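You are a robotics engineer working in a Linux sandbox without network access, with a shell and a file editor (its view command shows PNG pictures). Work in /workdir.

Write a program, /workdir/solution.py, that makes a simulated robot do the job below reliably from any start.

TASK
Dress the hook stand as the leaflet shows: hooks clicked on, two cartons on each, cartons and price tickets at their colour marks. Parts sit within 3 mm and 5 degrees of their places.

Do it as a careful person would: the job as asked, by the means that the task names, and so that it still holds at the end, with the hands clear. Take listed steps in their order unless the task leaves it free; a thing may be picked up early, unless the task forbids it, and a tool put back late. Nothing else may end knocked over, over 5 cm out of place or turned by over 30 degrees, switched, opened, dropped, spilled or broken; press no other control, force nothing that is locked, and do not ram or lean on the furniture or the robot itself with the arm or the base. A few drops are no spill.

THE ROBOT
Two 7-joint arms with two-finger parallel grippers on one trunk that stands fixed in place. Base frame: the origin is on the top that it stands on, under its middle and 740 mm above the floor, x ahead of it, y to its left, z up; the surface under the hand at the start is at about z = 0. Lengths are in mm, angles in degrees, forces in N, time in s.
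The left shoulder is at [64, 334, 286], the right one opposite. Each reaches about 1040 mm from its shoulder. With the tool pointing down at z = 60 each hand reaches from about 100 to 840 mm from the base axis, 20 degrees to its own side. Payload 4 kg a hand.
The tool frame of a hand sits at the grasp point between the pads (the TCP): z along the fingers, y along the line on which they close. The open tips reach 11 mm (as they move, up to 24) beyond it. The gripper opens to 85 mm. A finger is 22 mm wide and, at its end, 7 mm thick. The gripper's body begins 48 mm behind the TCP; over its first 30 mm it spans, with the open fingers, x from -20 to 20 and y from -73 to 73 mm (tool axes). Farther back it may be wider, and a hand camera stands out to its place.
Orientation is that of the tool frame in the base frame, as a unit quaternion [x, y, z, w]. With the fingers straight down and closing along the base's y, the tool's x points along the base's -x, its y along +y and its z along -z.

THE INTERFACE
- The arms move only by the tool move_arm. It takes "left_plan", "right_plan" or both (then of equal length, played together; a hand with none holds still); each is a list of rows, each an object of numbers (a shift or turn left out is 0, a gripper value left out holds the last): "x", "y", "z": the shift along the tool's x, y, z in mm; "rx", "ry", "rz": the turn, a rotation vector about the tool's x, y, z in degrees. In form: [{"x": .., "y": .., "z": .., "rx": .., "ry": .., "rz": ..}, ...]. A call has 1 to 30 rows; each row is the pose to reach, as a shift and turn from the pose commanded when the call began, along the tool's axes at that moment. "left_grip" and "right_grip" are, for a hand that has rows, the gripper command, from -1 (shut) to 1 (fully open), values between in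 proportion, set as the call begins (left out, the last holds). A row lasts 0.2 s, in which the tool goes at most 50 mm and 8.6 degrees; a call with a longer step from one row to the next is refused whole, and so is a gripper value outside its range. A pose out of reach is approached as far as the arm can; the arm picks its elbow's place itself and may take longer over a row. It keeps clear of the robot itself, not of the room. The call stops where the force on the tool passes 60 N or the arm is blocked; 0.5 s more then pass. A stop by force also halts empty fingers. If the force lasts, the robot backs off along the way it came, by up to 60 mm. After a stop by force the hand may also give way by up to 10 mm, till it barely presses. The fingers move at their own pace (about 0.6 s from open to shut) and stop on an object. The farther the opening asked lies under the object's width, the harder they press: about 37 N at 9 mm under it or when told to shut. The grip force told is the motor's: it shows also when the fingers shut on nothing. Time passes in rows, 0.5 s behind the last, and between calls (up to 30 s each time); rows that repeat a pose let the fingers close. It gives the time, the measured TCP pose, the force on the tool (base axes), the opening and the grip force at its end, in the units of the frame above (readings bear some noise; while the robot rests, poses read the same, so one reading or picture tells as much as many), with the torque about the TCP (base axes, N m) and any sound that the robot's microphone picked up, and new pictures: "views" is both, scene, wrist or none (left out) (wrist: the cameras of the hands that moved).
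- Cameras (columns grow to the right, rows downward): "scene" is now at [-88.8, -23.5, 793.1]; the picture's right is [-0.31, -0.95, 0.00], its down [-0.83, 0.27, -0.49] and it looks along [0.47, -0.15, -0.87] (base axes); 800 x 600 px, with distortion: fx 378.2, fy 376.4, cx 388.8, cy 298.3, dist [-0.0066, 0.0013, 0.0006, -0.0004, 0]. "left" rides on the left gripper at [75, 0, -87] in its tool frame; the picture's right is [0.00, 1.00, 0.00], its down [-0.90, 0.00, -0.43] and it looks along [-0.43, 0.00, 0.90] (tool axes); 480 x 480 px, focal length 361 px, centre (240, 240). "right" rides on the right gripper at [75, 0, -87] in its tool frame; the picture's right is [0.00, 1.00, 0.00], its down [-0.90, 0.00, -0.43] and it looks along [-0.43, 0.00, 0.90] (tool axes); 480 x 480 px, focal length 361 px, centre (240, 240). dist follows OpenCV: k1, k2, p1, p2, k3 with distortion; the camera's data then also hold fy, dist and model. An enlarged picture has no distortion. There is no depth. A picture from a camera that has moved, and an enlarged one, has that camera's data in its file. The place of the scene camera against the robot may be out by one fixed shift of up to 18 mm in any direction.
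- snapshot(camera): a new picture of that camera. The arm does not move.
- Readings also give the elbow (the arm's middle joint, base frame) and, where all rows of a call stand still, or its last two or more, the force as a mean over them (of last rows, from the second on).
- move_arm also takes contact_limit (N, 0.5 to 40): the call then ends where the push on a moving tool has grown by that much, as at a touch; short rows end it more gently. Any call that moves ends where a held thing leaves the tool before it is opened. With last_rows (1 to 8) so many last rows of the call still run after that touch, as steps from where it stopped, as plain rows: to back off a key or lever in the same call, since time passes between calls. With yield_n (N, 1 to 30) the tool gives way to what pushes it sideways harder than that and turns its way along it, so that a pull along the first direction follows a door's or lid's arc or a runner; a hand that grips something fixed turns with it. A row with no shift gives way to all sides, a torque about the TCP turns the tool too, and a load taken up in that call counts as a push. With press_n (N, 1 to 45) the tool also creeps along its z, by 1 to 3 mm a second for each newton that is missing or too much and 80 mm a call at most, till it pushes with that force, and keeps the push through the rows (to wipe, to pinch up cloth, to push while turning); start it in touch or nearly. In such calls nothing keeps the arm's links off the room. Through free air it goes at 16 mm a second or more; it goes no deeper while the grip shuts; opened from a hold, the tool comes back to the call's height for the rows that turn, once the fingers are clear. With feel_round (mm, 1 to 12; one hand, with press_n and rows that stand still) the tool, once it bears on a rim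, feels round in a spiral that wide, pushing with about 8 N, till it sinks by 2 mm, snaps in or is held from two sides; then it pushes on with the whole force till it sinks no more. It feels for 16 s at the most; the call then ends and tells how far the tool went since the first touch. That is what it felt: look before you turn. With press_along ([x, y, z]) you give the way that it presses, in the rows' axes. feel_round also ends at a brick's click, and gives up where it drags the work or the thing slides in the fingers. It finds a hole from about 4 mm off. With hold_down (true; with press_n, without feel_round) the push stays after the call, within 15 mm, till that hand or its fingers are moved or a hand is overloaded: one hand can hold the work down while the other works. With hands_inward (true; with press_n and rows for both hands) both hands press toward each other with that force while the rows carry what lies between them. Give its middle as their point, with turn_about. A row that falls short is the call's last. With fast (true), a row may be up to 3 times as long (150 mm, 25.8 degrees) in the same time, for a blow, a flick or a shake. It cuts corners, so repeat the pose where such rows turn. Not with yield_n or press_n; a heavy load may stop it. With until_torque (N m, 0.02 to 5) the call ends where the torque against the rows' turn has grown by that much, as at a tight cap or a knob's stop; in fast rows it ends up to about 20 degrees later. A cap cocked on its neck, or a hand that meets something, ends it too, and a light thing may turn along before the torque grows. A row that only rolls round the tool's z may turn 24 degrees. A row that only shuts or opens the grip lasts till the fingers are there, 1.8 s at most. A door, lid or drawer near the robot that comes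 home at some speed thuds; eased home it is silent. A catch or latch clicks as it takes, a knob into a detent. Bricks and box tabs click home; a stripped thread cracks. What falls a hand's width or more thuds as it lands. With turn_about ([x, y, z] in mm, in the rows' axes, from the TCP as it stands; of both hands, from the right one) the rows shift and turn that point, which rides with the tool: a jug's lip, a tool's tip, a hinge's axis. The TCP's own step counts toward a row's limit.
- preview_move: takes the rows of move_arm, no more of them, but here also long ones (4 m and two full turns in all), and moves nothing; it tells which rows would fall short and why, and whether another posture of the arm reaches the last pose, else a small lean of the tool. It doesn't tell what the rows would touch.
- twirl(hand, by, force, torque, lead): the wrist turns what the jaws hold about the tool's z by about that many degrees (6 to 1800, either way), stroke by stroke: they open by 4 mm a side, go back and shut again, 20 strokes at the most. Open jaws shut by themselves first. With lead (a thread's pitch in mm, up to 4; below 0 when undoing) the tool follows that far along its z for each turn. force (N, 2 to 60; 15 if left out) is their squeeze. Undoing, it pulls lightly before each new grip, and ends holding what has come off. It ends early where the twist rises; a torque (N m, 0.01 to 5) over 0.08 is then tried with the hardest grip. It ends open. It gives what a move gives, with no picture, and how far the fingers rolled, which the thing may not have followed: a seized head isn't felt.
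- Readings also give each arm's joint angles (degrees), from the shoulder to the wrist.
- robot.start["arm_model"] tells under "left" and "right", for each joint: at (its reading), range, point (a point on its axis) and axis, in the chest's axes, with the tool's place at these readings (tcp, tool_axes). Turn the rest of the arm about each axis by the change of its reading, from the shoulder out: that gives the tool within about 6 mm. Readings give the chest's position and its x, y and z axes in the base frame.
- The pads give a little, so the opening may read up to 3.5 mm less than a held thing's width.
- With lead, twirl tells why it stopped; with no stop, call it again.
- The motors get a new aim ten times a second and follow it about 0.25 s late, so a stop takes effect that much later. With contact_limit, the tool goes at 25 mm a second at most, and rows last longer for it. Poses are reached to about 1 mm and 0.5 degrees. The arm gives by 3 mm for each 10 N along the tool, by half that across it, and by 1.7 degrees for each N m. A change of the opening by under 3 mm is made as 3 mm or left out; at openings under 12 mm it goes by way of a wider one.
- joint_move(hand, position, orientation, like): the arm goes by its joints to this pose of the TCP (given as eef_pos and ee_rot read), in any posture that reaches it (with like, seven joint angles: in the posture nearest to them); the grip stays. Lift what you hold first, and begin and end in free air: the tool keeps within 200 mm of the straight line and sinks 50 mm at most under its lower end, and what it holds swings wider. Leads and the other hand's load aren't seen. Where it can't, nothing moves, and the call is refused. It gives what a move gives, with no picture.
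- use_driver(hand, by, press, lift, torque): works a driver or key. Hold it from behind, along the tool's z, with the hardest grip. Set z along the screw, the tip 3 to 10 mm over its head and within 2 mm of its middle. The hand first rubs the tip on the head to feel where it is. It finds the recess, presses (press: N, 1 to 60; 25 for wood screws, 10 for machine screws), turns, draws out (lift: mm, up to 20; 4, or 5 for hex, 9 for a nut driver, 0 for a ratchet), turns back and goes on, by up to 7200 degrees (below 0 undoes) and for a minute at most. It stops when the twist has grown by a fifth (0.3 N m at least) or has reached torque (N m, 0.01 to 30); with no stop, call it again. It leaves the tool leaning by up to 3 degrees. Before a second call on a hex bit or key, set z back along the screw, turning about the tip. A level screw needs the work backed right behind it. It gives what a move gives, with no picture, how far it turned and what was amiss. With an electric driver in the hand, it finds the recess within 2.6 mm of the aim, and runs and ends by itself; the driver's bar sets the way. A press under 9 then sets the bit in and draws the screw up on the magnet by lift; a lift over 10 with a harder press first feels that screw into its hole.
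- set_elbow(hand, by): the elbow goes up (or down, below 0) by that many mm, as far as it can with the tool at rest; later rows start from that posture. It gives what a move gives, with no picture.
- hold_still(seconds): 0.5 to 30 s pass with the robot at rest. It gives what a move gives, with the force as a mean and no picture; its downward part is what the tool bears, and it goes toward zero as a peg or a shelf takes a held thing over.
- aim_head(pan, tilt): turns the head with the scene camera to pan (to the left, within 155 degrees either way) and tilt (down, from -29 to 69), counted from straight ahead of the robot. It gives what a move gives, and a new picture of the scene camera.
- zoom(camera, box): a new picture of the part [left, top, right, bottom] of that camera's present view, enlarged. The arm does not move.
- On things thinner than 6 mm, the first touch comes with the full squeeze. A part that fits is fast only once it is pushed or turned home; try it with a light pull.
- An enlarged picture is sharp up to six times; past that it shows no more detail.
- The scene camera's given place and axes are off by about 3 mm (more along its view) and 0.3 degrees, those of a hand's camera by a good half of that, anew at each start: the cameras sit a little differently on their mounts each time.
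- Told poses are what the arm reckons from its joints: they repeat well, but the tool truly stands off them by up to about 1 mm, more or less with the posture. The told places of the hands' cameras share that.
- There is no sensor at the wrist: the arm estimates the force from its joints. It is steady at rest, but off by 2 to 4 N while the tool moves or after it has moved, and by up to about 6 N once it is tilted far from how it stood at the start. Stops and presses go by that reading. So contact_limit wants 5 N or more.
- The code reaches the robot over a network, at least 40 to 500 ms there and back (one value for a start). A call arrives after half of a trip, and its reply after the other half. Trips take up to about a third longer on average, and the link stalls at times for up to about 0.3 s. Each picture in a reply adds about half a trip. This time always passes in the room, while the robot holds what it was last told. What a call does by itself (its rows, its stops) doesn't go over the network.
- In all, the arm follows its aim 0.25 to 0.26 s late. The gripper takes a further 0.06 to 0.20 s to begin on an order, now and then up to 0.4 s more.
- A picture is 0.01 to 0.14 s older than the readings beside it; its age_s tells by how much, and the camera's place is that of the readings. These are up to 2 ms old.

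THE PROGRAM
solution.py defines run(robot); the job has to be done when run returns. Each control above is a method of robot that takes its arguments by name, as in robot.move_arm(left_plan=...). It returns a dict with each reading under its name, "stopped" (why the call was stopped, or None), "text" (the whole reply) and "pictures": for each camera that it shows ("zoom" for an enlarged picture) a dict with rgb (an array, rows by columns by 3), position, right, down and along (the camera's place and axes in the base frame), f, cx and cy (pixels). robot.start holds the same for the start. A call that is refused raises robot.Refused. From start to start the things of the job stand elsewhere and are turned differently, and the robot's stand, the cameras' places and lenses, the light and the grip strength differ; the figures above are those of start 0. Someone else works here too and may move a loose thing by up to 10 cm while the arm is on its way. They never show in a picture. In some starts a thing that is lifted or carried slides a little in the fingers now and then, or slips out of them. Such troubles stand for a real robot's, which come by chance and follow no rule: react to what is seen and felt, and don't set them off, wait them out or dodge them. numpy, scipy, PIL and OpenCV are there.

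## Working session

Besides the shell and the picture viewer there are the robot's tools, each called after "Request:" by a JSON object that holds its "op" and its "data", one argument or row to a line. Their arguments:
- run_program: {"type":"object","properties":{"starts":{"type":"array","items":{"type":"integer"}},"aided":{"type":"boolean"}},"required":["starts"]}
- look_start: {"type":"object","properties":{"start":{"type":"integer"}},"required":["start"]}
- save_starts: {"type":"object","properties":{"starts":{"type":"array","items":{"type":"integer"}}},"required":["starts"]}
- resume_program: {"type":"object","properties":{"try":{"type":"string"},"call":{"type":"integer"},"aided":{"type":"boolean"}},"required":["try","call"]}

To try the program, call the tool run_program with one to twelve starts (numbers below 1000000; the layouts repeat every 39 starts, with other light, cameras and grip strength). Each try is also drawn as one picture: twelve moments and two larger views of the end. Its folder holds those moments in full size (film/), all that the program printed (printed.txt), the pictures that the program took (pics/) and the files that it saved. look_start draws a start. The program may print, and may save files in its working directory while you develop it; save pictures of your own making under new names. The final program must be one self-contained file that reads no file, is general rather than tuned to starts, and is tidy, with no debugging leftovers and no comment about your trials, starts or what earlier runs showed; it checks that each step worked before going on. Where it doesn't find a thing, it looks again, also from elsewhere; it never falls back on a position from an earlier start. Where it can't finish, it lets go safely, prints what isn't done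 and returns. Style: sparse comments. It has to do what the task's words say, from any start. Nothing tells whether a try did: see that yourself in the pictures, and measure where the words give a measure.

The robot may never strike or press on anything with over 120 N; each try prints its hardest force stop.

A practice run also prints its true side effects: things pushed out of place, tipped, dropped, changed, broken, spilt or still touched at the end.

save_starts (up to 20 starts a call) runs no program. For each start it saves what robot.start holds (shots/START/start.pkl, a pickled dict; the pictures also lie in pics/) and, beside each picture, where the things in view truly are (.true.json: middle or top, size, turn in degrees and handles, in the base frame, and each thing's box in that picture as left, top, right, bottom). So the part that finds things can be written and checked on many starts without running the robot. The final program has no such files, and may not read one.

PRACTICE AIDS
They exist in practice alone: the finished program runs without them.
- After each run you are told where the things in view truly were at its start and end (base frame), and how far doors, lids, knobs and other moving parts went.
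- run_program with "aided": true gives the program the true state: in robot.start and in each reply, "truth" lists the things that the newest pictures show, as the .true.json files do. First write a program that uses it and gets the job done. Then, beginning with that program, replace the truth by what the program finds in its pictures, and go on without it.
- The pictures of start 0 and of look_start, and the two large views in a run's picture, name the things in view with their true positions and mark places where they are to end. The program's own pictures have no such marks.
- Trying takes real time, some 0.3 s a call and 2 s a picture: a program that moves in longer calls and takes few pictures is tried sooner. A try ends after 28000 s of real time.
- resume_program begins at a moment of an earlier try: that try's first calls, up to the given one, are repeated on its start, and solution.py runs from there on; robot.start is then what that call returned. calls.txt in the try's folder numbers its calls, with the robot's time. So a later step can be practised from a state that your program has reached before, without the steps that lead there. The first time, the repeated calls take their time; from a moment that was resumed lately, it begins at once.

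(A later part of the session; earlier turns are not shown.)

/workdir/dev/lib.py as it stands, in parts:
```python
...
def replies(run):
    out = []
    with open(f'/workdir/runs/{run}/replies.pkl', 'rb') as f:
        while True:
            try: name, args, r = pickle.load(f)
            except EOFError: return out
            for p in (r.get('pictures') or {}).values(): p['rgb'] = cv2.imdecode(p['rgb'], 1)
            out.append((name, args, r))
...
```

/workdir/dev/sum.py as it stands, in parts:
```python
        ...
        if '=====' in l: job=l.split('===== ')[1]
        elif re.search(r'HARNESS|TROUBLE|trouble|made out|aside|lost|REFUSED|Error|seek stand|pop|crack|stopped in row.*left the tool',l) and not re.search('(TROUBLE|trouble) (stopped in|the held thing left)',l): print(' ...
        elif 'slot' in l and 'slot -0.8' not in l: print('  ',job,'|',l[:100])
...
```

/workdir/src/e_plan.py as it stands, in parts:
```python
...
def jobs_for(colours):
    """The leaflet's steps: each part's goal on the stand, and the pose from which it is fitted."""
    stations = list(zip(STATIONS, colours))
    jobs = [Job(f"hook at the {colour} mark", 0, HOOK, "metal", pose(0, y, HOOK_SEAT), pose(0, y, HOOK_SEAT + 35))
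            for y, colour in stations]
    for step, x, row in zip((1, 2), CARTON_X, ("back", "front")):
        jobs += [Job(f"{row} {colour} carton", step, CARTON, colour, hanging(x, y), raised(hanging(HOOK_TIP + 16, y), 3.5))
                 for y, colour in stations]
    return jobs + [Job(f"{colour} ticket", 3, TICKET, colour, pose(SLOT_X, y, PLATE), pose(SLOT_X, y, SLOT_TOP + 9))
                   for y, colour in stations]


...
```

Request:
{"op": "run_program", "data": {
  "starts": [16,2]
}}

```text
start 16: the program ran to its end; ended at 901 s after 406 calls; force stops 0; side effects: none; picture: runs/022_start16/film.png
truly, at the start (base frame, mm): plaster carton middle [384.0, -493.0, 49.0], turned -166.0 degrees; plaster carton middle [116.0, 232.0, 49.0], turned -80.0 degrees; plaster ticket middle [118.0, 83.0, 27.0], turned 110.0 degrees; floss carton middle [294.0, 225.0, 49.0], turned 55.0 degrees; floss carton middle [342.0, -629.0, 49.0], turned 31.0 degrees; floss ticket middle [186.0, 108.0, 27.0], turned 110.0 degrees; bud carton middle [410.0, -558.0, 49.0], turned -91.0 degrees; bud carton middle [255.0, 120.0, 49.0], turned 87.0 degrees; bud ticket middle [85.0, 71.0, 27.0], turned 110.0 degrees; hair tie carton middle [386.0, 264.0, 49.0], turned -41.0 degrees; hair tie carton middle [245.0, -532.0, 49.0], turned -19.0 degrees; hair tie ticket middle [152.0, 96.0, 27.0], turned 110.0 degrees; loop hook middle [369.0, -435.0, 11.0], turned 90.0 degrees; loop hook middle [258.0, -461.0, 11.0], turned 91.0 degrees; loop hook middle [86.0, -482.0, 11.0], turned 126.0 degrees; loop hook middle [347.0, 99.0, 11.0], turned 125.0 degrees
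truly, at the end (base frame, mm): plaster carton middle [233.0, -329.0, 117.0], turned -90.0 degrees; plaster carton middle [260.0, -329.0, 119.0], turned -90.0 degrees; plaster ticket middle [323.0, -328.0, 31.0], turned 90.0 degrees; floss carton middle [233.0, -243.0, 117.0], turned -90.0 degrees; floss carton middle [261.0, -243.0, 119.0], turned 90.0 degrees; floss ticket middle [323.0, -242.0, 31.0], turned 91.0 degrees; bud carton middle [232.0, -157.0, 116.0], turned -89.0 degrees; bud carton middle [260.0, -157.0, 119.0], turned 90.0 degrees; bud ticket middle [323.0, -157.0, 31.0], turned 90.0 degrees; hair tie carton middle [261.0, -71.0, 119.0], turned 90.0 degrees; hair tie carton middle [233.0, -70.0, 117.0], turned 90.0 degrees; hair tie ticket middle [323.0, -70.0, 31.0], turned 90.0 degrees; loop hook middle [244.0, -243.0, 165.0], turned 90.0 degrees; loop hook middle [244.0, -157.0, 165.0], turned 90.0 degrees; loop hook middle [244.0, -71.0, 165.0], turned 90.0 degrees; loop hook middle [244.0, -329.0, 165.0], turned 90.0 degrees
The stand is dressed.
calls 406 clock 900.6 cpu 80

start 2: the program ran to its end; ended at 768 s after 433 calls; force stops 0; side effects: none; picture: runs/022_start2/film.png
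truly, at the start (base frame, mm): plaster carton middle [330.0, -603.0, 49.0], turned -37.0 degrees; plaster carton middle [234.0, 208.0, 49.0], turned -98.0 degrees; plaster ticket middle [3.0, -121.0, 27.0], turned 86.0 degrees; floss carton middle [348.0, 49.0, 49.0], turned 144.0 degrees; floss carton middle [244.0, -648.0, 49.0], turned 8.0 degrees; floss ticket middle [75.0, -127.0, 27.0], turned 86.0 degrees; bud carton middle [333.0, -772.0, 49.0], turned -91.0 degrees; bud carton middle [308.0, 107.0, 49.0], turned -13.0 degrees; bud ticket middle [-33.0, -118.0, 27.0], turned 86.0 degrees; hair tie carton middle [312.0, 297.0, 49.0], turned 173.0 degrees; hair tie carton middle [274.0, -535.0, 49.0], turned 15.0 degrees; hair tie ticket middle [39.0, -124.0, 27.0], turned 86.0 degrees; loop hook middle [384.0, -532.0, 11.0], turned 102.0 degrees; loop hook middle [142.0, -595.0, 11.0], turned 88.0 degrees; loop hook middle [256.0, -15.0, 11.0], turned 89.0 degrees; hook stand middle [255.0, -250.0, 90.0], turned 90.0 degrees
truly, at the end (base frame, mm): plaster carton middle [261.0, -379.0, 119.0], turned -90.0 degrees; plaster carton middle [233.0, -380.0, 116.0], turned -90.0 degrees; plaster ticket middle [324.0, -379.0, 31.0], turned -90.0 degrees; floss carton middle [261.0, -293.0, 119.0], turned 90.0 degrees; floss carton middle [232.0, -292.0, 116.0], turned 90.0 degrees; floss ticket middle [323.0, -292.0, 31.0], turned -89.0 degrees; bud carton middle [232.0, -207.0, 116.0], turned -90.0 degrees; bud carton middle [260.0, -207.0, 119.0], turned -90.0 degrees; bud ticket middle [323.0, -206.0, 31.0], turned -89.0 degrees; hair tie carton middle [260.0, -121.0, 119.0], turned 90.0 degrees; hair tie carton middle [233.0, -121.0, 117.0], turned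 90.0 degrees; hair tie ticket middle [323.0, -120.0, 31.0], turned -89.0 degrees; loop hook middle [244.0, -293.0, 165.0], turned 90.0 degrees; loop hook middle [244.0, -121.0, 165.0], turned 90.0 degrees; loop hook middle [244.0, -379.0, 165.0], turned 90.0 degrees; loop hook middle [244.0, -206.0, 165.0], turned 91.0 degrees
The stand is dressed.
calls 433 clock 768.2 cpu 91
```

```bash
cd /workdir && cp -r src /tmp/src_022; sed -i "s/REFUSED|Error|seek stand/REFUSED|Error|preview|stand\\\\?|seek stand/" dev/sum.py; python3 dev/sum.py 022 | cut -c1-200; for r in 022_start16 022_start2; do python3 - $r <<'EOF'
import sys; sys.path.insert(0,'dev')
from lib import *
from collections import Counter
L=replies(sys.argv[1]); c=Counter(); t=Counter(); last=0
for n,a,r in L[1:]:
    c[n]+=1
    if 'clock' in r: t[n]+=r['clock']-last; last=r['clock']
print(dict(c),{k:round(v) for k,v in t.items()}, 'max twist',max(abs(r['right_joint angles'][2]) for n,a,r in L if 'right_joint angles' in r))
EOF
grep -c "study\|sweep" runs/$r/trace.txt; grep "=====" runs/$r/trace.txt | awk '{printf "%s ", $0}' | sed 's/=====//g; s/hook at the //g' | cut -c1-900; echo; done
```

```text
## 022_start2 [433  768.2]
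   hook at the yellow mark | [118  227.8] plan shift metal [121.4, -523.1, 0.1, 26.3, 4.9, 0.1] 2.0 [-90.0, 16.0, 180.0] (36.3, 2) [149.2, -780.0, 0.6, -0.0, 5.0, 0.0]
   hook at the yellow mark | [150  279.2]   load False [-1.6, -0.2, -1.8, 0.0, 3.7, 0.0] [  0.99 139.     0.76] 1
   back blue carton | [199  361.8]   load False [-0.5, -0.3, -3.7, -0.0, 0.6, -0.3] [  0.95 120.     0.93] 1
   front green carton | [240  433.9] plan shift green [347.3, 48.3, -0.9, 53.6, -0.1, 0.2] 2.0 [0.0, 0.0, 180.0] (76, 2) [180.0, 60.0, 0.0, -0.0, 0.0, 0.0]
   front yellow c | [290  519.6]   ! NATURAL DROP
   front yellow c | [303  541.6]   made out 372 yellow [354.6, -7.4, 10.2, 78.2, -76.4, 0.3]
   front yellow c | [304  541.6]   preview right hand would fall short: row 24, 25, 26, 27 (row 24: joint 6, 7 at its end (1 is at the shoulder); shor
   blue ticket | [377  663.5] TROUBLE there is no clear way
   blue ticket | [378  672.1] TROUBLE there is no clear way
   blue ticket | [433  768.2]   off [-0.6  0.7 -1.8] 0.8
## 022_start16 [406  900.6]
    | [  7   26.8] seek stand [209.1, -203.8, -0.6, 0.1, -0.1, -0.1] [   0.88 1172.      0.94]
   hook at the yellow mark | [102  242.8] plan shift metal [52.1, -507.0, -0.3, 36.6, 5.3, 0.3] 2.0 [-90.0, 24.0, 180.0] (36.3, 2) [109.2, -740.0, 0.6, 0.0, 5.0, 0.0]
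   back yellow carton | [198  444.8]   load False [-0.4, -0.8, -5.6, -0.0, 1.0, -0.1] [  0.93 120.     1.  ] 1
   back yellow ca | [200  447.6]   ! NATURAL DROP
   back yellow ca | [217  478.9]   made out 372 yellow [276.8, -421.4, -0.2, -84.7, -0.1, 0.4]
   front yellow c | [292  647.3] trouble the part has slid
   front yellow c | [299  662.0] trouble the part has slid
   front yellow c | [306  676.8] trouble the part has slid
   front yellow c | [320  707.9]   preview right hand would fall short: row 23, 24 (row 23: joint 6, 7 at its end (1 is at the shoulder); short by 5.0
   front yellow c | [334  740.0] trouble the part has slid
   front yellow carton | [339  748.5]   load False [4.5, -0.4, -4.2, -0.0, -5.2, -0.4] [  0.92 111.     1.  ] 1
   yellow ticket | [406  900.6]   off [-0.2  1.  -1.9] 0.9
{'joint_move': 3, 'preview_move': 97, 'move_arm': 288, 'set_elbow': 13, 'hold_still': 5} {'joint_move': 21, 'move_arm': 838, 'set_elbow': 31, 'hold_still': 11} max twist 70.3
6
[ 45  126.7]  red mark [ 68  174.2]  green mark [ 86  209.8]  blue mark [102  242.8]  yellow mark [143  323.5]  back red carton [158  356.1]  back green carton [176  395.0]  back blue carton [190  428.7]  back yellow carton [207  459.2]  back yellow carton [238  523.2]  front red carton [253  559.8]  front green carton [268  590.2]  front blue carton [281  619.4]  front yellow carton [319  707.9]  front yellow carton [351  773.3]  red ticket [364  805.5]  green ticket [376  833.8]  blue ticket [388  862.0]  yellow ticket 

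{'joint_move': 6, 'preview_move': 117, 'move_arm': 291, 'set_elbow': 16, 'hold_still': 3} {'joint_move': 30, 'move_arm': 696, 'set_elbow': 24, 'hold_still': 19} max twist 50.6
11
[ 66  142.8]  red mark [ 85  174.6]  green mark [101  200.5]  blue mark [118  227.8]  yellow mark [158  291.4]  back red carton [173  318.1]  back green carton [189  346.1]  back blue carton [204  372.7]  back yellow carton [227  409.3]  front red carton [240  433.9]  front green carton [269  480.9]  front blue carton [282  505.3]  front yellow carton [297  529.2]  front yellow carton [326  584.9]  red ticket [353  625.7]  green ticket [377  663.5]  blue ticket [378  672.1]  blue ticket [379  680.8]  yellow ticket [402  717.1]  blue ticket 
```

```bash
cd /workdir; wc -l src/*.py; ls runs | tail -30; cat dev/build.sh
```

```text
   362 src/a_geom.py
   371 src/b_sight.py
   155 src/c_arm.py
   399 src/d_world.py
   297 src/e_plan.py
   776 src/f_work.py
  2360 total
015_start5
016_start2
016_start4
016_start5
016_start6
016_start7
016_start8
017_start10
017_start11
017_start12
017_start13
017_start14
017_start15
017_start6
017_start9
018_start0
018_start1
018_start7
018_start8
019_start0
019_start11
019_start13
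019_start7
020_start16
020_start2
020_start3
020_start4
021_start16
022_start16
022_start2
#!/bin/bash
# build.sh [extra file]: development build with tracing
cd /workdir
python3 - "$@" <<'PY'
import glob,sys
parts=[open(f).read() for f in sorted(glob.glob('src/*.py'))+sys.argv[1:]]
open('solution.py','w').write('\n\n'.join(parts)+open('dev/trace.py').read())
PY
python3 -m py_compile solution.py
```

```bash
cd /workdir; cat src/f_work.py
```

```text
# ---------------------------------------------------------------- looking about

def head_search(robot):
    """The head's view and the stand in it; the head turns if the stand isn't in sight."""
    picture, (pan, tilt) = robot.start["pictures"]["scene"], robot.start["head pan, tilt"]
    for turn in (0, 25, -25, 55, -55):
        if turn:
            picture = robot.aim_head(pan=float(pan + turn), tilt=float(tilt))["pictures"]["scene"]
        view = View(picture, camera_of(picture))
        result = find_stand(view, itertools.product(range(160, 520, 110), range(-440, 441, 110)))
        if result.support > 0.5:
            return view, level(result.X, 0.0)
    raise Trouble("the stand is not in sight")


class Scout:
    """Takes the nearer arm about the table and keeps the world up to date with what its camera sees."""

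    def __init__(self, robot):
        head, stand = head_search(robot)
        self.arm, self.other = sorted((Arm(robot, side) for side in ("left", "right")),
                                      key=lambda arm: np.linalg.norm(arm.reach.shoulder - stand[:3, 3]))
        self.world = World(stand, self.arm.reach.shoulder, self.other.reach.shoulder)
        self.world.chart(head)
        self.load, self.in_hand = None, np.eye(4)
        self.came_from = self.arm.tool

    def planner(self, *without):
        return Planner(self.arm.reach, self.world, (self.load, *without))

    def make_room(self):
        x, y, _ = self.other.reach.shoulder
        self.other.fold(pose(x + 400, y, 1020, pitch=-110, roll=180))

    def balls(self, opening=None):
        """The hand as it is and as it is about to open or shut, with its load."""
        balls = [hand_balls(gap) for gap in {round(self.arm.gap), round(self.arm.gap if opening is None else opening)}]
        return np.vstack(balls + ([load_balls(self.load.shape, self.in_hand)] if self.load else []))

    def travel(self, B, opening=None):
        """Go to B by a clear way and take a picture there; if the arm can't follow that way, by another."""
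        arm = self.arm
        for detour in (False, True):
            arm.straighten()
            arcs = self.planner().route(arm.tool, B, self.balls(opening), bool(self.load), self.came_from, detour)
            self.came_from = arm.aim = arm.tool
            with contextlib.suppress(OutOfReach):
                arm.fly(arcs, opening)
                note("travel", len(arcs), six(arm.tool), np.round(apart(arm.tool, B), 1), arm.read("joint angles").round())
                if max(apart(arm.tool, B)) < 6:
                    return arm.view
        raise Trouble("the arm falls short")

    def viewpoints(self, target, distance, sides, slants):
        planner, reach, balls = self.planner(), self.arm.reach, self.balls(None if self.load else FULL_GAP)
        for side, slant in itertools.product(sides, slants):
            B = looking(target, distance, side, slant)
            if reach.room(B) > 4 and reach.lean(B) > -14 and lowest(B, balls) > LAYER + 15 and planner.gap(B, balls) > 18:
                yield B

    def go_to_any(self, poses):
        for B in poses:
            with contextlib.suppress(Trouble):
                return self.travel(B, None if self.load else FULL_GAP)
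        return None

    def view_of(self, target, distance, sides, slants):
        """A picture from the first of these viewpoints that the hand gets to."""
        if self.go_to_any(self.viewpoints(target, distance, sides, slants)) is None:
            raise Trouble("there is no place to look from")
        return self.arm.view

    def calibrate(self):
        """Three views of the stand give its place, the camera's seat on the hand and the order of the colours."""
        arm, world = self.arm, self.world
        for _ in range(3):
            S = world.stand
            sides = heading(S) + np.array([-65, 0, 65]) * np.sign(-arm.reach.shoulder[1])
            views = [self.view_of(carry(S, (70, 0, 40)), 430, side + np.array([0, 25, -25, 50, -50]), (30, 20, 40, 10))
                     for side in sides]
            told = views[0].camera
            result = fit(STAND, "stand", S, views, (20, 20, 0.1, 0.02, 0.02, 3), 12, mount=(2, 2, 3, 0.2, 0.2, 0.2))
            shown, count = world.marks(views, result.X)
            world.colours = [COLOURS[i] for i in shown.argmax(1)]
            note("calibrate", six(result.X), np.round(result[1:], 2), world.colours, shown.max(1).round(), count)
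            if result.support > 0.75 and len(set(world.colours)) == len(COLOURS) and all(shown.max(1) > 0.6 * count):
                arm.trim = arm.trim @ inv(told) @ views[0].camera
                world.set_stand(level(result.X, 0.0))
                return views
            self.seek_stand(arm.view)
        raise Trouble("the stand and its marks can't be made out")

    def seek_stand(self, view):
        x, y, _ = carry(self.world.stand, STAND.middle)
        result = find_stand(view, itertools.product((x - 60, x + 60), (y - 60, y + 60)))
        note("seek stand", None if result.X is None else six(result.X), np.round(result[1:], 2))
        if result.support > 0.6:
            self.world.set_stand(level(result.X, 0.0))

    def sight_stand(self, reach=3.0):
        """Measure the stand in the newest picture; false if it isn't where it was."""
        world, view = self.world, self.arm.view
        result = world.measure_stand(view, reach)
        shown, count = world.marks([view], result.X)
        astray = sum(row.sum() - row[COLOURS.index(colour)] for row, colour in zip(shown, world.colours))
        note("stand", six(result.X), np.round(result[1:], 2), round(astray), count.sum())
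        if result.support < 0.64 and result.seen > 30 or astray > max(5, 0.3 * count.sum()):
            return False
        if result.seen > 70:
            world.set_stand(level(result.X, np.clip(result.X[2, 3], -2, 2)))
        return True

    def find_stand_again(self):
        for side in (0, 50, -50):
            S = self.world.stand
            view = self.view_of(carry(S, (60, 0, 40)), 520, (heading(S) + side, heading(S)), (15, 25, 5, 35))
            if not self.sight_stand():
                self.seek_stand(view)
            if self.sight_stand():
                return
        raise Trouble("the stand can't be found")

    def stand_has_moved(self):
        """Whether the newest picture, taken for something else, plainly shows the stand out of its place."""
        result = self.world.measure_stand(self.arm.view, 3.0)
        note("  stand?", np.round(result[1:], 2)) if result.seen > 200 and result.support < 0.6 else None
        return result.seen > 200 and result.support < 0.53

    def notice(self):
        self.world.check(self.arm.view, [self.load])
        self.world.search([self.arm.view], [self.load])

    def scan(self, views):
        views.append(self.arm.view)
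        self.world.check(views[-1])
        self.world.search(views[-6:])
        self.world.chart(views[-1])
        if self.stand_has_moved():
            self.find_stand_again()

    def hunt(self, wanted, limit, views=()):
        """While `wanted()` lists parts, study what may be one of them, or else look over the likeliest places."""
        views = list(views)
        for _ in range(limit):
            parts = wanted()
            if not parts:
                break
            hint = self.world.lead(parts)
            if hint is None:
                self.sweep(parts, views)
            else:
                self.study(hint, views)

    def sweep(self, parts, views):
        world, shoulder = self.world, self.arm.reach.shoulder
        want = world.likely(parts) * (np.linalg.norm(CELLS - shoulder, axis=1) < 900)

        def worth(B):
            view = self.arm.foresee(B)
            novel = min((np.linalg.norm(view.eye - old.eye) / 250 for old in views), default=1.0)
            return want[world.in_sight(view)].sum() * (0.3 + 0.7 * min(novel, 1.0))

        target = CELLS[cv2.GaussianBlur(want.reshape(GRID.shape[:2]), (0, 0), 4).argmax()] + (0, 0, 20)
        sides = math.degrees(math.atan2(*(target - shoulder)[1::-1])) + np.array([0, 45, -45, 90, -90])
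        poses = [B for distance in (430, 500) for B in self.viewpoints(target, distance, sides, (10, 30, 50, -10, -30))]
        for part in parts:
            part.unsearched[np.linalg.norm(CELLS - target, axis=1) < 120] *= 0.5
        if self.go_to_any(sorted(poses, key=worth, reverse=True)[:3]):
            note("sweep", target.round(), len(world.known()))
            self.scan(views)

    def study(self, hint, views):
        """Look at a patch closely and aslant from several sides, until it is made out or proves to be nothing."""
        world, spot, close, count = self.world, hint.spot, [], len(self.world.missing(hint.paint))
        screens = Boxes(world.screens())
        for part in world.missing(hint.paint):
            part.unstudied[np.linalg.norm((CELLS - spot)[:, :2], axis=1) < 70] *= 0.02

        def worth(tool):
            view = self.arm.foresee(tool)
            clear = view.shows(spot + CORNERS * (20, 20, 10), screens).mean()
            return clear * min(55, *(parallax([view, old], spot) for old in close), 99) - apart(tool, self.arm.tool)[1] / 20

        for _ in range(5):
            poses = sorted(self.viewpoints(spot, 330, range(0, 360, 30), (45, 30, 10, -20, -40, 60)), key=worth, reverse=True)
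            if not self.go_to_any(poses[:4]):
                return
            close.append(self.arm.view)
            self.scan(views)
            if len(world.missing(hint.paint)) < count:
                return
            cloud, corner, spot, size = world.carve(close + [hint.view] * (len(close) < 2), hint.paint, spot)
            note("study", hint.paint, spot.round(), size)
            if size < 15 or len(close) > 2 and world.make_out(close, hint.paint, cloud, corner, spot):
                return

    def survey(self):
        """Find the hooks, the cartons and the rack of tickets."""
        world = self.world
        views = self.calibrate()
        for n, view in enumerate(views, 1):
            world.search(views[n:] + views[:n])
            world.chart(view)

        def wanted():
            racked = any(part.shape is TICKET for part in world.known())
            return [part for part in world.parts if part.X is None and not (racked and part.shape is TICKET)]

        self.hunt(wanted, 10, views)


# ---------------------------------------------------------------- the work

CARTON_SQUEEZE = 5.5
SWING = 1.2
PRESSER = pose(-1, 0, 28, pitch=20, roll=180) @ pose(-11, 0, -tip_reach(0))
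LOOSE = (3, 3, 1.5, 3, 2, 3)
SETTLED = {HOOK: LOOSE, CARTON: (3, 3, 0.5, 0.7, 1, 3), TICKET: (1, 1.5, 1.5, 1, 2, 1)}
SLIDES = sorted(itertools.product(range(0, 31, 6), range(-72, 73, 12)), key=lambda s: s[0] + abs(s[1]))


class Dresser(Scout):
    def __init__(self, robot):
        super().__init__(robot)
        self.jobs, self.trail, self.presses = [], [], Counter()
        self.glimpse, self.shaken = None, False

    def left(self):
        return [job for job in self.jobs if not any(part.job is job for part in self.world.parts)]

    def dress(self):
        """Do the steps in their order; within a step, the job that has been tried least."""
        self.make_room()
        self.survey()
        self.jobs, tries = jobs_for(self.world.colours), Counter()
        while self.left():
            step = self.left()[0].step
            job = min((job for job in self.left() if job.step == step), key=lambda job: tries[job.name] // 2)
            tries[job.name] += 1
            if tries[job.name] > 8:
                raise Trouble(f"the {job.name} can't be fitted")
            note("=====", job.name)
            try:
                self.do(job)
            except Trouble as trouble:
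                note("TROUBLE", trouble)
                self.back_out(job)
            if self.load:
                self.put_aside(job)
            if self.shaken or job.step > 0 and all(other.step > job.step for other in self.left()):
                self.inspect()

    def stand_clear(self):
        """End with nothing in the fingers and the hand well above everything."""
        with contextlib.suppress(Trouble):
            self.retrace()
            if self.load:
                self.put_aside(None)
        with contextlib.suppress(Trouble):
            if lowest(self.arm.tool, self.balls()) < RAIL_TOP + 40:
                self.travel(raised(self.arm.tool, RAIL_TOP + 50 - lowest(self.arm.tool, self.balls())))

    def do(self, job):
        """Shift, drag or clear the way until the part can be fitted, and fit it."""
        for _ in range(8):
            plan = self.choose(job)
            note("plan", plan.action, plan.part.paint, six(plan.part.X), plan.worth and round(plan.worth, 1), plan.hold and six(plan.hold.tool)[3:], plan.descent and (plan.descent.opening, len(plan.descent.way)), None if plan.spot is None else six(plan.spot))
            if plan.action == "press":
                self.travel(raised(self.world.stand @ job.goal @ PRESSER, 70), 0.0)
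                return self.press_home(plan.part, job)
            if plan.action == "drag":
                self.drag(plan)
            elif plan.action == "unhang":
                self.unhang(plan)
            elif plan.action == "shift":
                self.take(plan)
                self.lift()
                self.set_down(plan.spot)
            elif self.left()[0].step < job.step:
                return None
            elif plan.part.shape is CARTON and plan.part.on_stand is not None:
                self.take(plan)
                self.arm.go(self.arm.aim, look=True)
                self.sight_load(SLIDES[:1])
                return self.settle(job)
            else:
                self.take(plan)
                self.lift()
                return self.place(job)

    def place(self, job):
        """Fit the part in the hand; when that goes wrong and it is still held, draw back and try again."""
        for nudge in (0.0, 1.0, -1.0):
            self.check_hold(job)
            try:
                self.approach(job)
                return {HOOK: self.clip_on, CARTON: self.hang, TICKET: self.slot_in}[job.shape](job, nudge)
            except Trouble as trouble:
                note("trouble", trouble)
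                self.back_out(job)
                self.glimpse = None
                if not self.load:
                    return

    def choose(self, job):
        world = self.world
        hung = [part for part in self.hung() if abs(part.on_stand[1, 3] - job.goal[1, 3]) < 30]
        if job.step == 1 and hung:
            hung[0].job = None
            if len(hung) > 1:
                return self.unhanging(hung[:1])
        kind = [p for p in world.parts if p.shape is job.shape and p.paint == job.paint and p.job is None]
        missing = [part for part in kind if part.X is None]
        if any(part.last_seen is not None for part in missing) or missing == kind:
            self.hunt(lambda: missing if all(part.X is None for part in missing) else [], 10)
< truncated lines 316-468 >
        arm, part, hold = self.arm, plan.part, plan.hold
        X = self.reach_for(plan)
        goal = plan.spot @ inv(plan.X) @ X
        if not arm.go(raised(X @ hold.tool, 2), raised(X @ hold.tool, -5), touch=6) or (arm.tool - X @ hold.tool)[2, 3] > 4:
            part.forget()
            raise Trouble("the finger tips did not come to bear on the part")
        start = raised(arm.aim, -1.0)
        note("  bear", six(inv(X @ hold.tool) @ arm.tool), arm.read("force"))
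        arm.go(start, line(start, goal @ inv(X) @ start, 5, 3), step=5)
        note("  drawn", arm.read("force"))
        part.X, part.on_stand, part.spread = goal, None, LEANING
        self.trail = (self.planner(part).pressing(goal, hold).way or [None, *self.trail[::-1]])[:0:-1]
        self.retrace()
        part.forget()

    def unhang(self, plan):
        arm, job, x = self.arm, self.job_at(plan.part), plan.part.on_stand[0, 3]
        self.take(plan)
        arm.go(arm.aim, look=True)
        self.sight_load(SLIDES[:1])
        self.trail = [self.planner().gate(job, inv(self.in_hand))]
        if arm.go(self.bring(raised(hanging(x, job.goal[1, 3]), 3.5)), self.bring(job.near), touch=6):
            self.trail = []
            part = self.let_go(job)
            self.withdraw(45, 35)
            self.examine(part, job)
            raise Trouble("the carton won't come off")
        self.retrace()
        self.put_aside(job)

    def lift(self):
        arm = self.arm
        if arm.go(between(arm.aim, self.trail[-1], min(1.0, 14 / apart(arm.aim, self.trail[-1])[0])), touch=14):
            arm.fingers(arm.gap + 10)
            self.load = None
            raise Trouble("the part is stuck")
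        self.trail[0] = raised(self.trail[0], max(0.0, LAYER + 30 - lowest(self.trail[0], self.balls())))
        arm.go(*self.trail[::-1], step=30, look=True)
        self.trail = []
        self.sight_load()

    def lies_as_before(self):
        """Whether the print on the part in the hand is where the camera saw it last."""
        if self.arm.gap < 1.2:
            raise Trouble("the part has left the fingers")
        if self.glimpse is None or self.load.shape is HOOK:
            return False
        return same_print(self.glimpse[0], self.arm.view, self.load.shape.drawn.at(self.glimpse[1])[0])

    def sight_load(self, slides=SLIDES):
        """Measure how the part lies in the fingers."""
        arm, part, view, still = self.arm, self.load, self.arm.view, self.lies_as_before()
        tool, squeeze = view.camera @ inv(arm.mount), np.eye(4)
        pads, before, alike = tool @ pose(z=tip_reach(arm.gap) - 6), tool @ self.in_hand, self.world.alike(part)
        closing = np.abs(self.in_hand[1, :3]).argmax()
        spread, reach = np.array([4, 4, 4, *[3 if part.shape is TICKET and closing else 0.7] * 3]), 4.0
        spread[[closing, closing + 3]] = 1.5, 6
        if still:
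            spread, reach = np.minimum(spread, 0.3), 2.0
        if part.shape is CARTON:
            squeeze[closing, closing] = min(1.0, arm.gap / (2 * CARTON.solid.halves[0, closing]))
        fits = []
        for sink, pitch in slides[:1] if still else slides:
            X = raised(pads @ pose(pitch=pitch) @ inv(pads) @ before, -sink)
            fits.append(fit(part.shape, part.paint, X @ squeeze, [view], spread, reach, frame(pads[:3, 3], X[:3, :3]), alike=alike))
            if fits[-1].support > 0.85 and fits[-1].fill > 0.5 and fits[-1].seen > 45:
                break
        best = max(fits, key=lambda result: merit(result) + 0.08 * (result is fits[0]) - 5 / (result.seen + 1))
        X = best.X @ inv(squeeze)
        note("  load", still, six(inv(before) @ X), np.round(best[1:], 2), len(fits))
        if not is_likely(best, part.shape):
            self.glimpse = None
            raise Trouble("the part can't be made out in the hand")
        part.X, self.in_hand, self.glimpse = X, inv(tool) @ X, (view, X)

    def hold(self):
        return Hold(inv(self.in_hand), round(self.arm.gap), 0.0)

    def bring(self, on_stand):
        return self.world.stand @ on_stand @ inv(self.in_hand)

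    def check_hold(self, job):
        if self.planner().fitting(job, self.hold()) < 1:
            raise Trouble("the part can't be fitted as it is held")

    def approach(self, job):
        """Bring the part before its place, and line it up by the camera."""
        self.travel(self.planner().gate(job, inv(self.in_hand)))
        self.sight_load()
        if not self.sight_stand(7.0):
            self.find_stand_again()
            raise Trouble("the stand has been moved")
        self.notice()
        self.check_hold(job)
        self.work(self.bring(job.near), step=25, look=True)
        self.line_up(job.near)

    def line_up(self, on_stand):
        """Close to the stand: see that the part hasn't slid, and correct its pose."""
        for _ in range(4):
            if self.load.shape is HOOK:
                self.sight_load()
            elif not self.lies_as_before():
                raise Trouble("the part has slid")
            self.load.X = self.arm.tool @ self.in_hand
            if not self.sight_stand():
                raise Trouble("the stand is not where it was")
            error = self.load.shape.differs(self.load.X, self.world.stand @ on_stand)
            note("  line up", six(inv(self.world.stand @ on_stand) @ self.load.X), round(error, 1))
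            if error < 2.5:
                return
            if self.arm.go(self.bring(on_stand), touch=6, look=True):
                raise Trouble("the part met something")
        raise Trouble("the part won't line up")

    def let_go(self, job):
        part = self.load
        self.arm.fingers(self.arm.gap + RELEASE[part.shape] + (part.shape is CARTON))
        part.X, part.on_stand = self.world.stand @ job.goal, job.goal
        self.load, self.trail = None, []
        return part

    def clip_on(self, job, nudge):
        arm, shift = self.arm, pose(0.6 * nudge)
        if self.work(self.bring(raised(job.near @ shift, -2)), self.bring(raised(job.goal @ shift, HOOK_LET_GO)), touch=7):
            raise Trouble("the hook caught on the rail")
        part = self.let_go(job)
        arm.go(raised(arm.aim, 45), step=15)
        self.press_home(part, job)

    def press_home(self, part, job):
        """Push the clip down with shut fingers until it clicks."""
        arm, world = self.arm, self.world
        arm.go(raised(world.stand @ job.goal @ PRESSER, 25), opening=0, look=True)
        self.examine(part, job)
        if part.X is None or HOOK.differs(part.on_stand, job.goal) > 9:
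            raise Trouble("the hook doesn't sit on the rail")
        presser, arm.heard = world.stand @ job.goal @ PRESSER, ""
        for force in (24, 34):
            self.work(raised(presser, 6), raised(presser, -force / 2), touch=force)
            note("  press", six(inv(presser) @ arm.tool), arm.read("force"), arm.heard)
            self.retrace()
            self.presses[job.name] += HOOK.differs(part.on_stand, job.goal) < 2.5
            if "snap" in arm.heard or self.presses[job.name] > 3:
                part.job, part.on_stand, part.X = job, job.goal, world.stand @ job.goal
                return arm.go(raised(presser, 50), opening=60)
        raise Trouble("the hook did not click")

    def hang(self, job, nudge):
        shift = pose(z=nudge)
        if self.work(self.bring(job.near @ shift @ pose(-2)), self.bring(self.threaded(job) @ shift), touch=6, look=True):
            raise Trouble("the carton caught on the hook")
        self.settle(job)

    @staticmethod
    def threaded(job):
        """Let go, a carton swings forward a little, as it bears on the sloping wire."""
        return job.goal @ pose(-SWING, 0, 3.5)

    def settle(self, job):
        arm, threaded = self.arm, self.threaded(job)
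        self.line_up(threaded)
        arm.go(self.bring(threaded), self.bring(raised(threaded, -3.7)), step=2)
        part = self.let_go(job)
        self.withdraw(45, 35)
        self.accept(part, job)

    def slot_in(self, job, nudge):
        """Lower the ticket; where it meets the slot's rim, try a little farther back and forward."""
        arm = self.arm
        self.trail.append(arm.aim)
        for shift in (-0.8, -1.6, 0.0, -2.4, 0.8):
            goal = job.goal @ pose(shift, yaw=2 * nudge)
            arm.go(self.bring(raised(goal, 13)), self.bring(raised(goal, -0.5)), touch=10)
            height = (inv(self.world.stand @ job.goal) @ arm.tool @ self.in_hand)[2, 3]
            note("  slot", shift, round(height, 1), arm.read("force"))
            if height < 3:
                break
            arm.go(raised(arm.aim, 5))
        else:
            raise Trouble("the ticket caught on its slot")
        part = self.let_go(job)
        self.withdraw(30, 70)
        self.accept(part, job)

    def withdraw(self, back, up):
        clear = self.arm.aim @ pose(z=-back)
        self.trail = [raised(clear, up), clear]
        self.arm.go(clear, raised(clear, up), step=15, look=True)
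        self.trail = []

    def set_down(self, spot):
        arm, part = self.arm, self.load
        self.travel(hover(spot @ inv(self.in_hand), self.balls(), 30))
        self.sight_load()
        self.notice()
        tool = spot @ inv(self.in_hand)
        if self.planner().taking(part.shape, raised(spot, 8), self.hold(), extras=(14,)).ease < 1:
            raise Trouble("there is no room to set the part down")
        self.work(raised(tool, arm.aim[2, 3] - tool[2, 3] - 15), raised(tool, 15), step=20)
        arm.go(raised(tool, -0.3), touch=6)
        self.release(spot)

    def release(self, X):
        arm, part = self.arm, self.load
        arm.fingers(min(arm.gap + 14, FULL_GAP))
        part.X, part.spread, self.load = X, RESTING, None
        arm.go(raised(arm.aim, 35), step=10)
        arm.go(self.trail[0], look=True)
        self.trail = []
        self.notice()

    def put_aside(self, job):
        """Set the held part down on a free place: properly if it can be made out, else by touch."""
        part = self.load
        spots = self.planner().free_spots(self.arm.tool[:3, 3])
        ways = [functools.partial(self.park, spots, onward, rest) for onward in (job, None) for rest in part.shape.rests]
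        for way in ways + [functools.partial(self.lay_down, cell) for cell in (*spots[:4], None)]:
            try:
                way()
            except Trouble as trouble:
                note("aside", trouble)
                self.back_out(job)
            if not self.load:
                return
        raise Trouble("there is nowhere to set the part down")

    def park(self, spots, job, rest):
        job = job if job and job.shape is self.load.shape else None
        spot = self.planner().parking(self.load, self.hold(), rest, spots, job)
        if spot is not None:
            self.set_down(spot)

    def lay_down(self, cell):
        """Lower the part until it touches, at this place or else where the hand is."""
        arm, part = self.arm, self.load
        if cell is not None:
            self.travel(moved(arm.tool, cell + (0, 0, 220) - arm.tool[:3, 3]))
        if self.world.depth_on_top(arm.tool[:3, 3]) < 50:
            raise Trouble("the hand is not over the top")
        self.work(raised(arm.aim, -lowest(arm.aim, hand_balls(arm.gap))), touch=6)
        self.release(arm.tool @ self.in_hand)
        part.forget()

    def examine(self, part, job, views=None):
        """Measure a part at or near its place on the stand; if it isn't there, it counts as lost."""
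        world, y = self.world, job.goal[1, 3]
        part.X = world.stand @ job.goal
        if views is None:
            self.sight_stand()
        starts = {HOOK: [job.goal @ pose(0, 0, z, pitch=pitch) for z in (8, 14, 20) for pitch in (0, 15)],
                  CARTON: [hanging(x, y) for x in range(14, int(HOOK_TIP), 6)],
                  TICKET: [job.goal @ pose(0, 0, z, roll=roll) for z in (0, 4, 9) for roll in (0, 8, -8)]}[part.shape]
        taken = [other.X for other in world.known([part]) if other.on_stand is not None and other.shape is part.shape]
        fits = []
        for start, spread in [(job.goal, SETTLED[part.shape]), *((start, LOOSE) for start in starts)]:
            fits.append(world.measure(part, world.stand @ start, views or [self.arm.view], 3.5, spread))
            if any(part.shape.differs(other, fits[-1].X) < 19 for other in taken):
                fits.pop()
            elif fits[-1].support > 0.8 and fits[-1].fill > 0.5:
                break
        best = max(fits, key=lambda result: merit(result) + 0.08 * (result is fits[0]), default=Fit(None, 0.0, 0, 0.0))
        note("  examine", job.name, None if best.X is None else six(inv(world.stand @ job.goal) @ best.X), np.round(best[1:], 2), len(fits))
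        if not is_likely(best, part.shape) or best is not fits[0] and best.support < 0.65 or not world.can_be(part.shape, best.X):
            part.forget()
        else:
            part.X, part.on_stand, part.spread = best.X, inv(world.stand) @ best.X, LOOSE

    def accept(self, part, job, views=None):
        """Count the job as done if the part sits right; one picture alone is trusted less than several."""
        self.examine(part, job, views)
        part.job = None
        if part.X is not None:
            distance, angle = apart(part.on_stand, job.goal, part.shape.middle)
            note("  off", np.round(carry(part.on_stand, part.shape.middle) - carry(job.goal, part.shape.middle), 1), round(angle, 1))
            if max(distance / 2.3, angle / 4) < (1 if views else 2):
                part.job = job

    def inspect(self):
        """Measure the cartons and tickets from several sides; those that don't sit right are to be done again."""
        world, views, self.shaken = self.world, [], False
        for y, side, slant in ((-100, -25, 50), (0, 0, 20), (100, 25, 50)):
            S = world.stand
            with contextlib.suppress(Trouble):
                views.append(self.view_of(carry(S, (60, y, 90)), 370, heading(S) + np.array([side, 0]), (slant, 35, 20)))
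                if not self.sight_stand(5.0):
                    self.find_stand_again()
                    views = [self.arm.view]
                self.notice()
        for part in world.parts:
            if views and part.job and part.shape is not HOOK:
                self.accept(part, part.job, views)


def run(robot):
    try:
        dresser = Dresser(robot)
    except (Trouble, robot.Refused) as trouble:
        print(f"Nothing is done: {trouble}.")
        return
    try:
        dresser.dress()
    except Trouble as trouble:
        print(f"Stopped: {trouble}.")
    finally:
        dresser.stand_clear()
    undone = [job.name for job in dresser.left()] if dresser.jobs else ["all of it"]
    print(f"Not done: {', '.join(undone)}." if undone else "The stand is dressed.")
```

```bash
cd /workdir; sed -n 312,472p src/f_work.py
```

```text
        kind = [p for p in world.parts if p.shape is job.shape and p.paint == job.paint and p.job is None]
        missing = [part for part in kind if part.X is None]
        if any(part.last_seen is not None for part in missing) or missing == kind:
            self.hunt(lambda: missing if all(part.X is None for part in missing) else [], 10)
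        kind = [part for part in kind if part.X is not None]
        if not kind:
            raise Trouble("the part can't be found")
        kind = [part for part in kind if part.on_stand is not None and abs(part.on_stand[1, 3] - job.goal[1, 3]) < 30] or kind
        for part in kind:
            if part.shape is HOOK and HOOK.differs(part.X, world.stand @ job.goal) < 9:
                return Plan("press", part)
        kind = [part for part in kind if world.on_plate(part.middle)] or kind
        too_early = self.left()[0].step < job.step and world.on_plate(kind[0].middle)
        plans = [] if too_early else list(filter(None, (self.planner(part).direct(part, part.X, job) for part in kind)))
        if not any(plan.worth > 10 for plan in plans):
            plans += filter(None, (self.planner(part).shifting(part, job) for part in kind))
        plans = plans or self.clearing(kind, job) or list(filter(None, (self.planner(part).dragging(part) for part in kind)))
        if plans:
            return max(plans, key=lambda plan: plan.worth)
        over = [other for other in self.hung() if other not in kind and world.on_plate(kind[0].middle, 20)
                and np.linalg.norm((other.middle - kind[0].middle)[:2]) < 130]
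        if over:
            return self.unhanging(sorted(over, key=lambda other: abs(carry(inv(other.X), kind[0].middle)[1]) // 43))
        for part in kind:
            part.forget()
        raise Trouble("there is no way to take the part")

    def clearing(self, parts, job):
        """Plans to shift a loose neighbour that stands in the way."""
        plans = []
        for part, other in itertools.product(parts, self.world.known(parts)):
            if other.on_stand is None and np.linalg.norm(other.middle - part.middle) < 160:
                planner = self.planner(part, other)
                if planner.direct(part, part.X, job) or planner.shifting(part, job):
                    plans += filter(None, [self.planner(other).shifting(other, None)])
        return plans

    def hung(self):
        """The cartons on the hooks, the foremost first."""
        cartons = [part for part in self.world.known() if part.shape is CARTON and part.on_stand is not None]
        return sorted(cartons, key=lambda part: -part.on_stand[0, 3])

    def job_at(self, carton):
        return min((job for job in self.jobs if job.shape is CARTON), key=lambda job: apart(job.goal, carton.on_stand)[0])

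    def unhanging(self, cartons):
        """A plan to take off the first of these cartons that has none before it and that the hand gets at."""
        for part in cartons:
            if part is next(other for other in self.hung() if abs((other.on_stand - part.on_stand)[1, 3]) < 30):
                plan = self.planner(part).direct(part, part.X, self.job_at(part))
                if plan:
                    return plan._replace(action="unhang")
        raise Trouble("the carton that is in the way can't be taken off")

    def work(self, *legs, **how):
        """Move among things; the way is kept, to back out by it."""
        self.trail.append(self.arm.aim)
        return self.arm.go(*legs, **how)

    def retrace(self):
        while self.trail:
            self.arm.go(self.trail[-1], step=15)
            self.trail.pop()

    def back_out(self, job):
        """Back to free air. A part that has left the fingers is looked for at its place, else it counts as lost."""
        arm, where = self.arm, self.arm.tool @ self.in_hand
        for _ in range(3):
            with contextlib.suppress(Trouble):
                arm.wait()
                self.retrace()
                break
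        self.trail = []
        if self.load and not arm.holding():
            part, self.load = self.load, None
            part.forget()
            part.last_seen = where[:3, 3] * (1, 1, 0)
            note("dropped", part.last_seen.round())
            self.shaken |= self.world.on_plate(part.last_seen, 120) and bool(self.hung())
            with contextlib.suppress(Trouble):
                if job and part.shape is job.shape and apart(where, self.world.stand @ job.goal)[0] < 90:
                    self.view_of(carry(self.world.stand @ job.goal, part.shape.middle), 300, [heading(self.world.stand)], (35, 45, 25))
                    self.examine(part, job)

    def confirm(self, part, X, top, opening):
        """Measure a part from the pose `top` above its hold or, if it isn't seen well from there, from elsewhere."""
        arm, world = self.arm, self.world
        screens = Boxes(world.screens([part]))

        def shown(tool):
            view = arm.foresee(tool)
            return min(0.6, view.shows(carry(X, part.shape.hull), screens).mean()) * shows_face(view, part.shape, X)

        if shown(top) > 0.55:
            self.travel(top, opening)
        else:
            sides = math.degrees(math.atan2(*(top @ CAMERA - X)[1::-1, 3])) + np.array([0, 40, -40, 90, -90, 180])
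            poses = sorted(self.viewpoints(part.middle, 330, sides, (25, 40, 10, 55)), key=shown, reverse=True)
            if not self.go_to_any(poses[:4]):
                raise Trouble("there is no place to look from")
        if self.stand_has_moved():
            self.find_stand_again()
            raise Trouble("the stand has been moved")
        self.notice()
        if part.X is None:
            raise Trouble("the part has gone")
        result = world.measure(part, part.X, [arm.view], 3.0)
        note("  part", six(result.X), np.round(result[1:], 2), round(part.shape.differs(X, result.X), 1))
        if not is_likely(result, part.shape):
            part.forget()
            raise Trouble("the part is not as it seemed")
        part.X = result.X
        return min((part.X @ twin for twin in part.shape.twins), key=lambda Y: apart(X, Y)[1])

    def reach_for(self, plan):
        """Look at the part once more and go down to its hold; tells its pose."""
        arm, part, hold, X, descent = self.arm, plan.part, plan.hold, plan.X, plan.descent
        for _ in range(3):
            before, X = X, self.confirm(part, X, descent.way[-1], descent.opening)
            shift, planner = part.shape.differs(before, X), self.planner(part)
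            descent = planner.taking(part.shape, X, hold) if hold.width else planner.pressing(X, hold)
            if descent.ease < 0.3:
                raise Trouble("there is no room for the hand")
            if shift < 10:
                break
        else:
            raise Trouble("the part doesn't stay in its place")
        tool, *way, top = descent.way
        if max(apart(arm.tool, top)) > 15:
            self.travel(top, descent.opening)
        elif abs(descent.opening - arm.gap) > 3 or shift > 3:
            arm.go(top, opening=descent.opening)
        self.trail = [top]
        for M in way[::-1] + [tool] * (hold.width > 0):
            first = between(arm.aim, M, min(1.0, 25 / max(apart(arm.aim, M)[0], 1)))
            if arm.go(first, M, touch=8) and apart(arm.tool, M)[0] > 2:
                part.forget()
                raise Trouble("the hand met something")
            self.trail.append(M)
        return X

    def take(self, plan):
        arm, part, hold = self.arm, plan.part, plan.hold
        self.reach_for(plan)
        tool, opening = self.trail.pop(), arm.gap
        arm.fingers(hold.width - CARTON_SQUEEZE if part.shape is CARTON else 0.0)
        if part.shape is TICKET and arm.gap > hold.width + 0.4:
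            arm.fingers(arm.gap + 6)
            arm.fingers(0.0)
        note("  gap", arm.gap, arm.read("finger_force"), np.round(apart(arm.tool, tool), 1))
        if not arm.holding() or abs(arm.gap - hold.width) > 4:
            arm.fingers(opening)
            part.forget()
            raise Trouble("the grip missed")
        self.load, self.in_hand, self.glimpse, part.on_stand, part.job = part, inv(hold.tool), None, None, None

    def drag(self, plan):
        arm, part, hold = self.arm, plan.part, plan.hold
        X = self.reach_for(plan)
        goal = plan.spot @ inv(plan.X) @ X
        if not arm.go(raised(X @ hold.tool, 2), raised(X @ hold.tool, -5), touch=6) or (arm.tool - X @ hold.tool)[2, 3] > 4:
```

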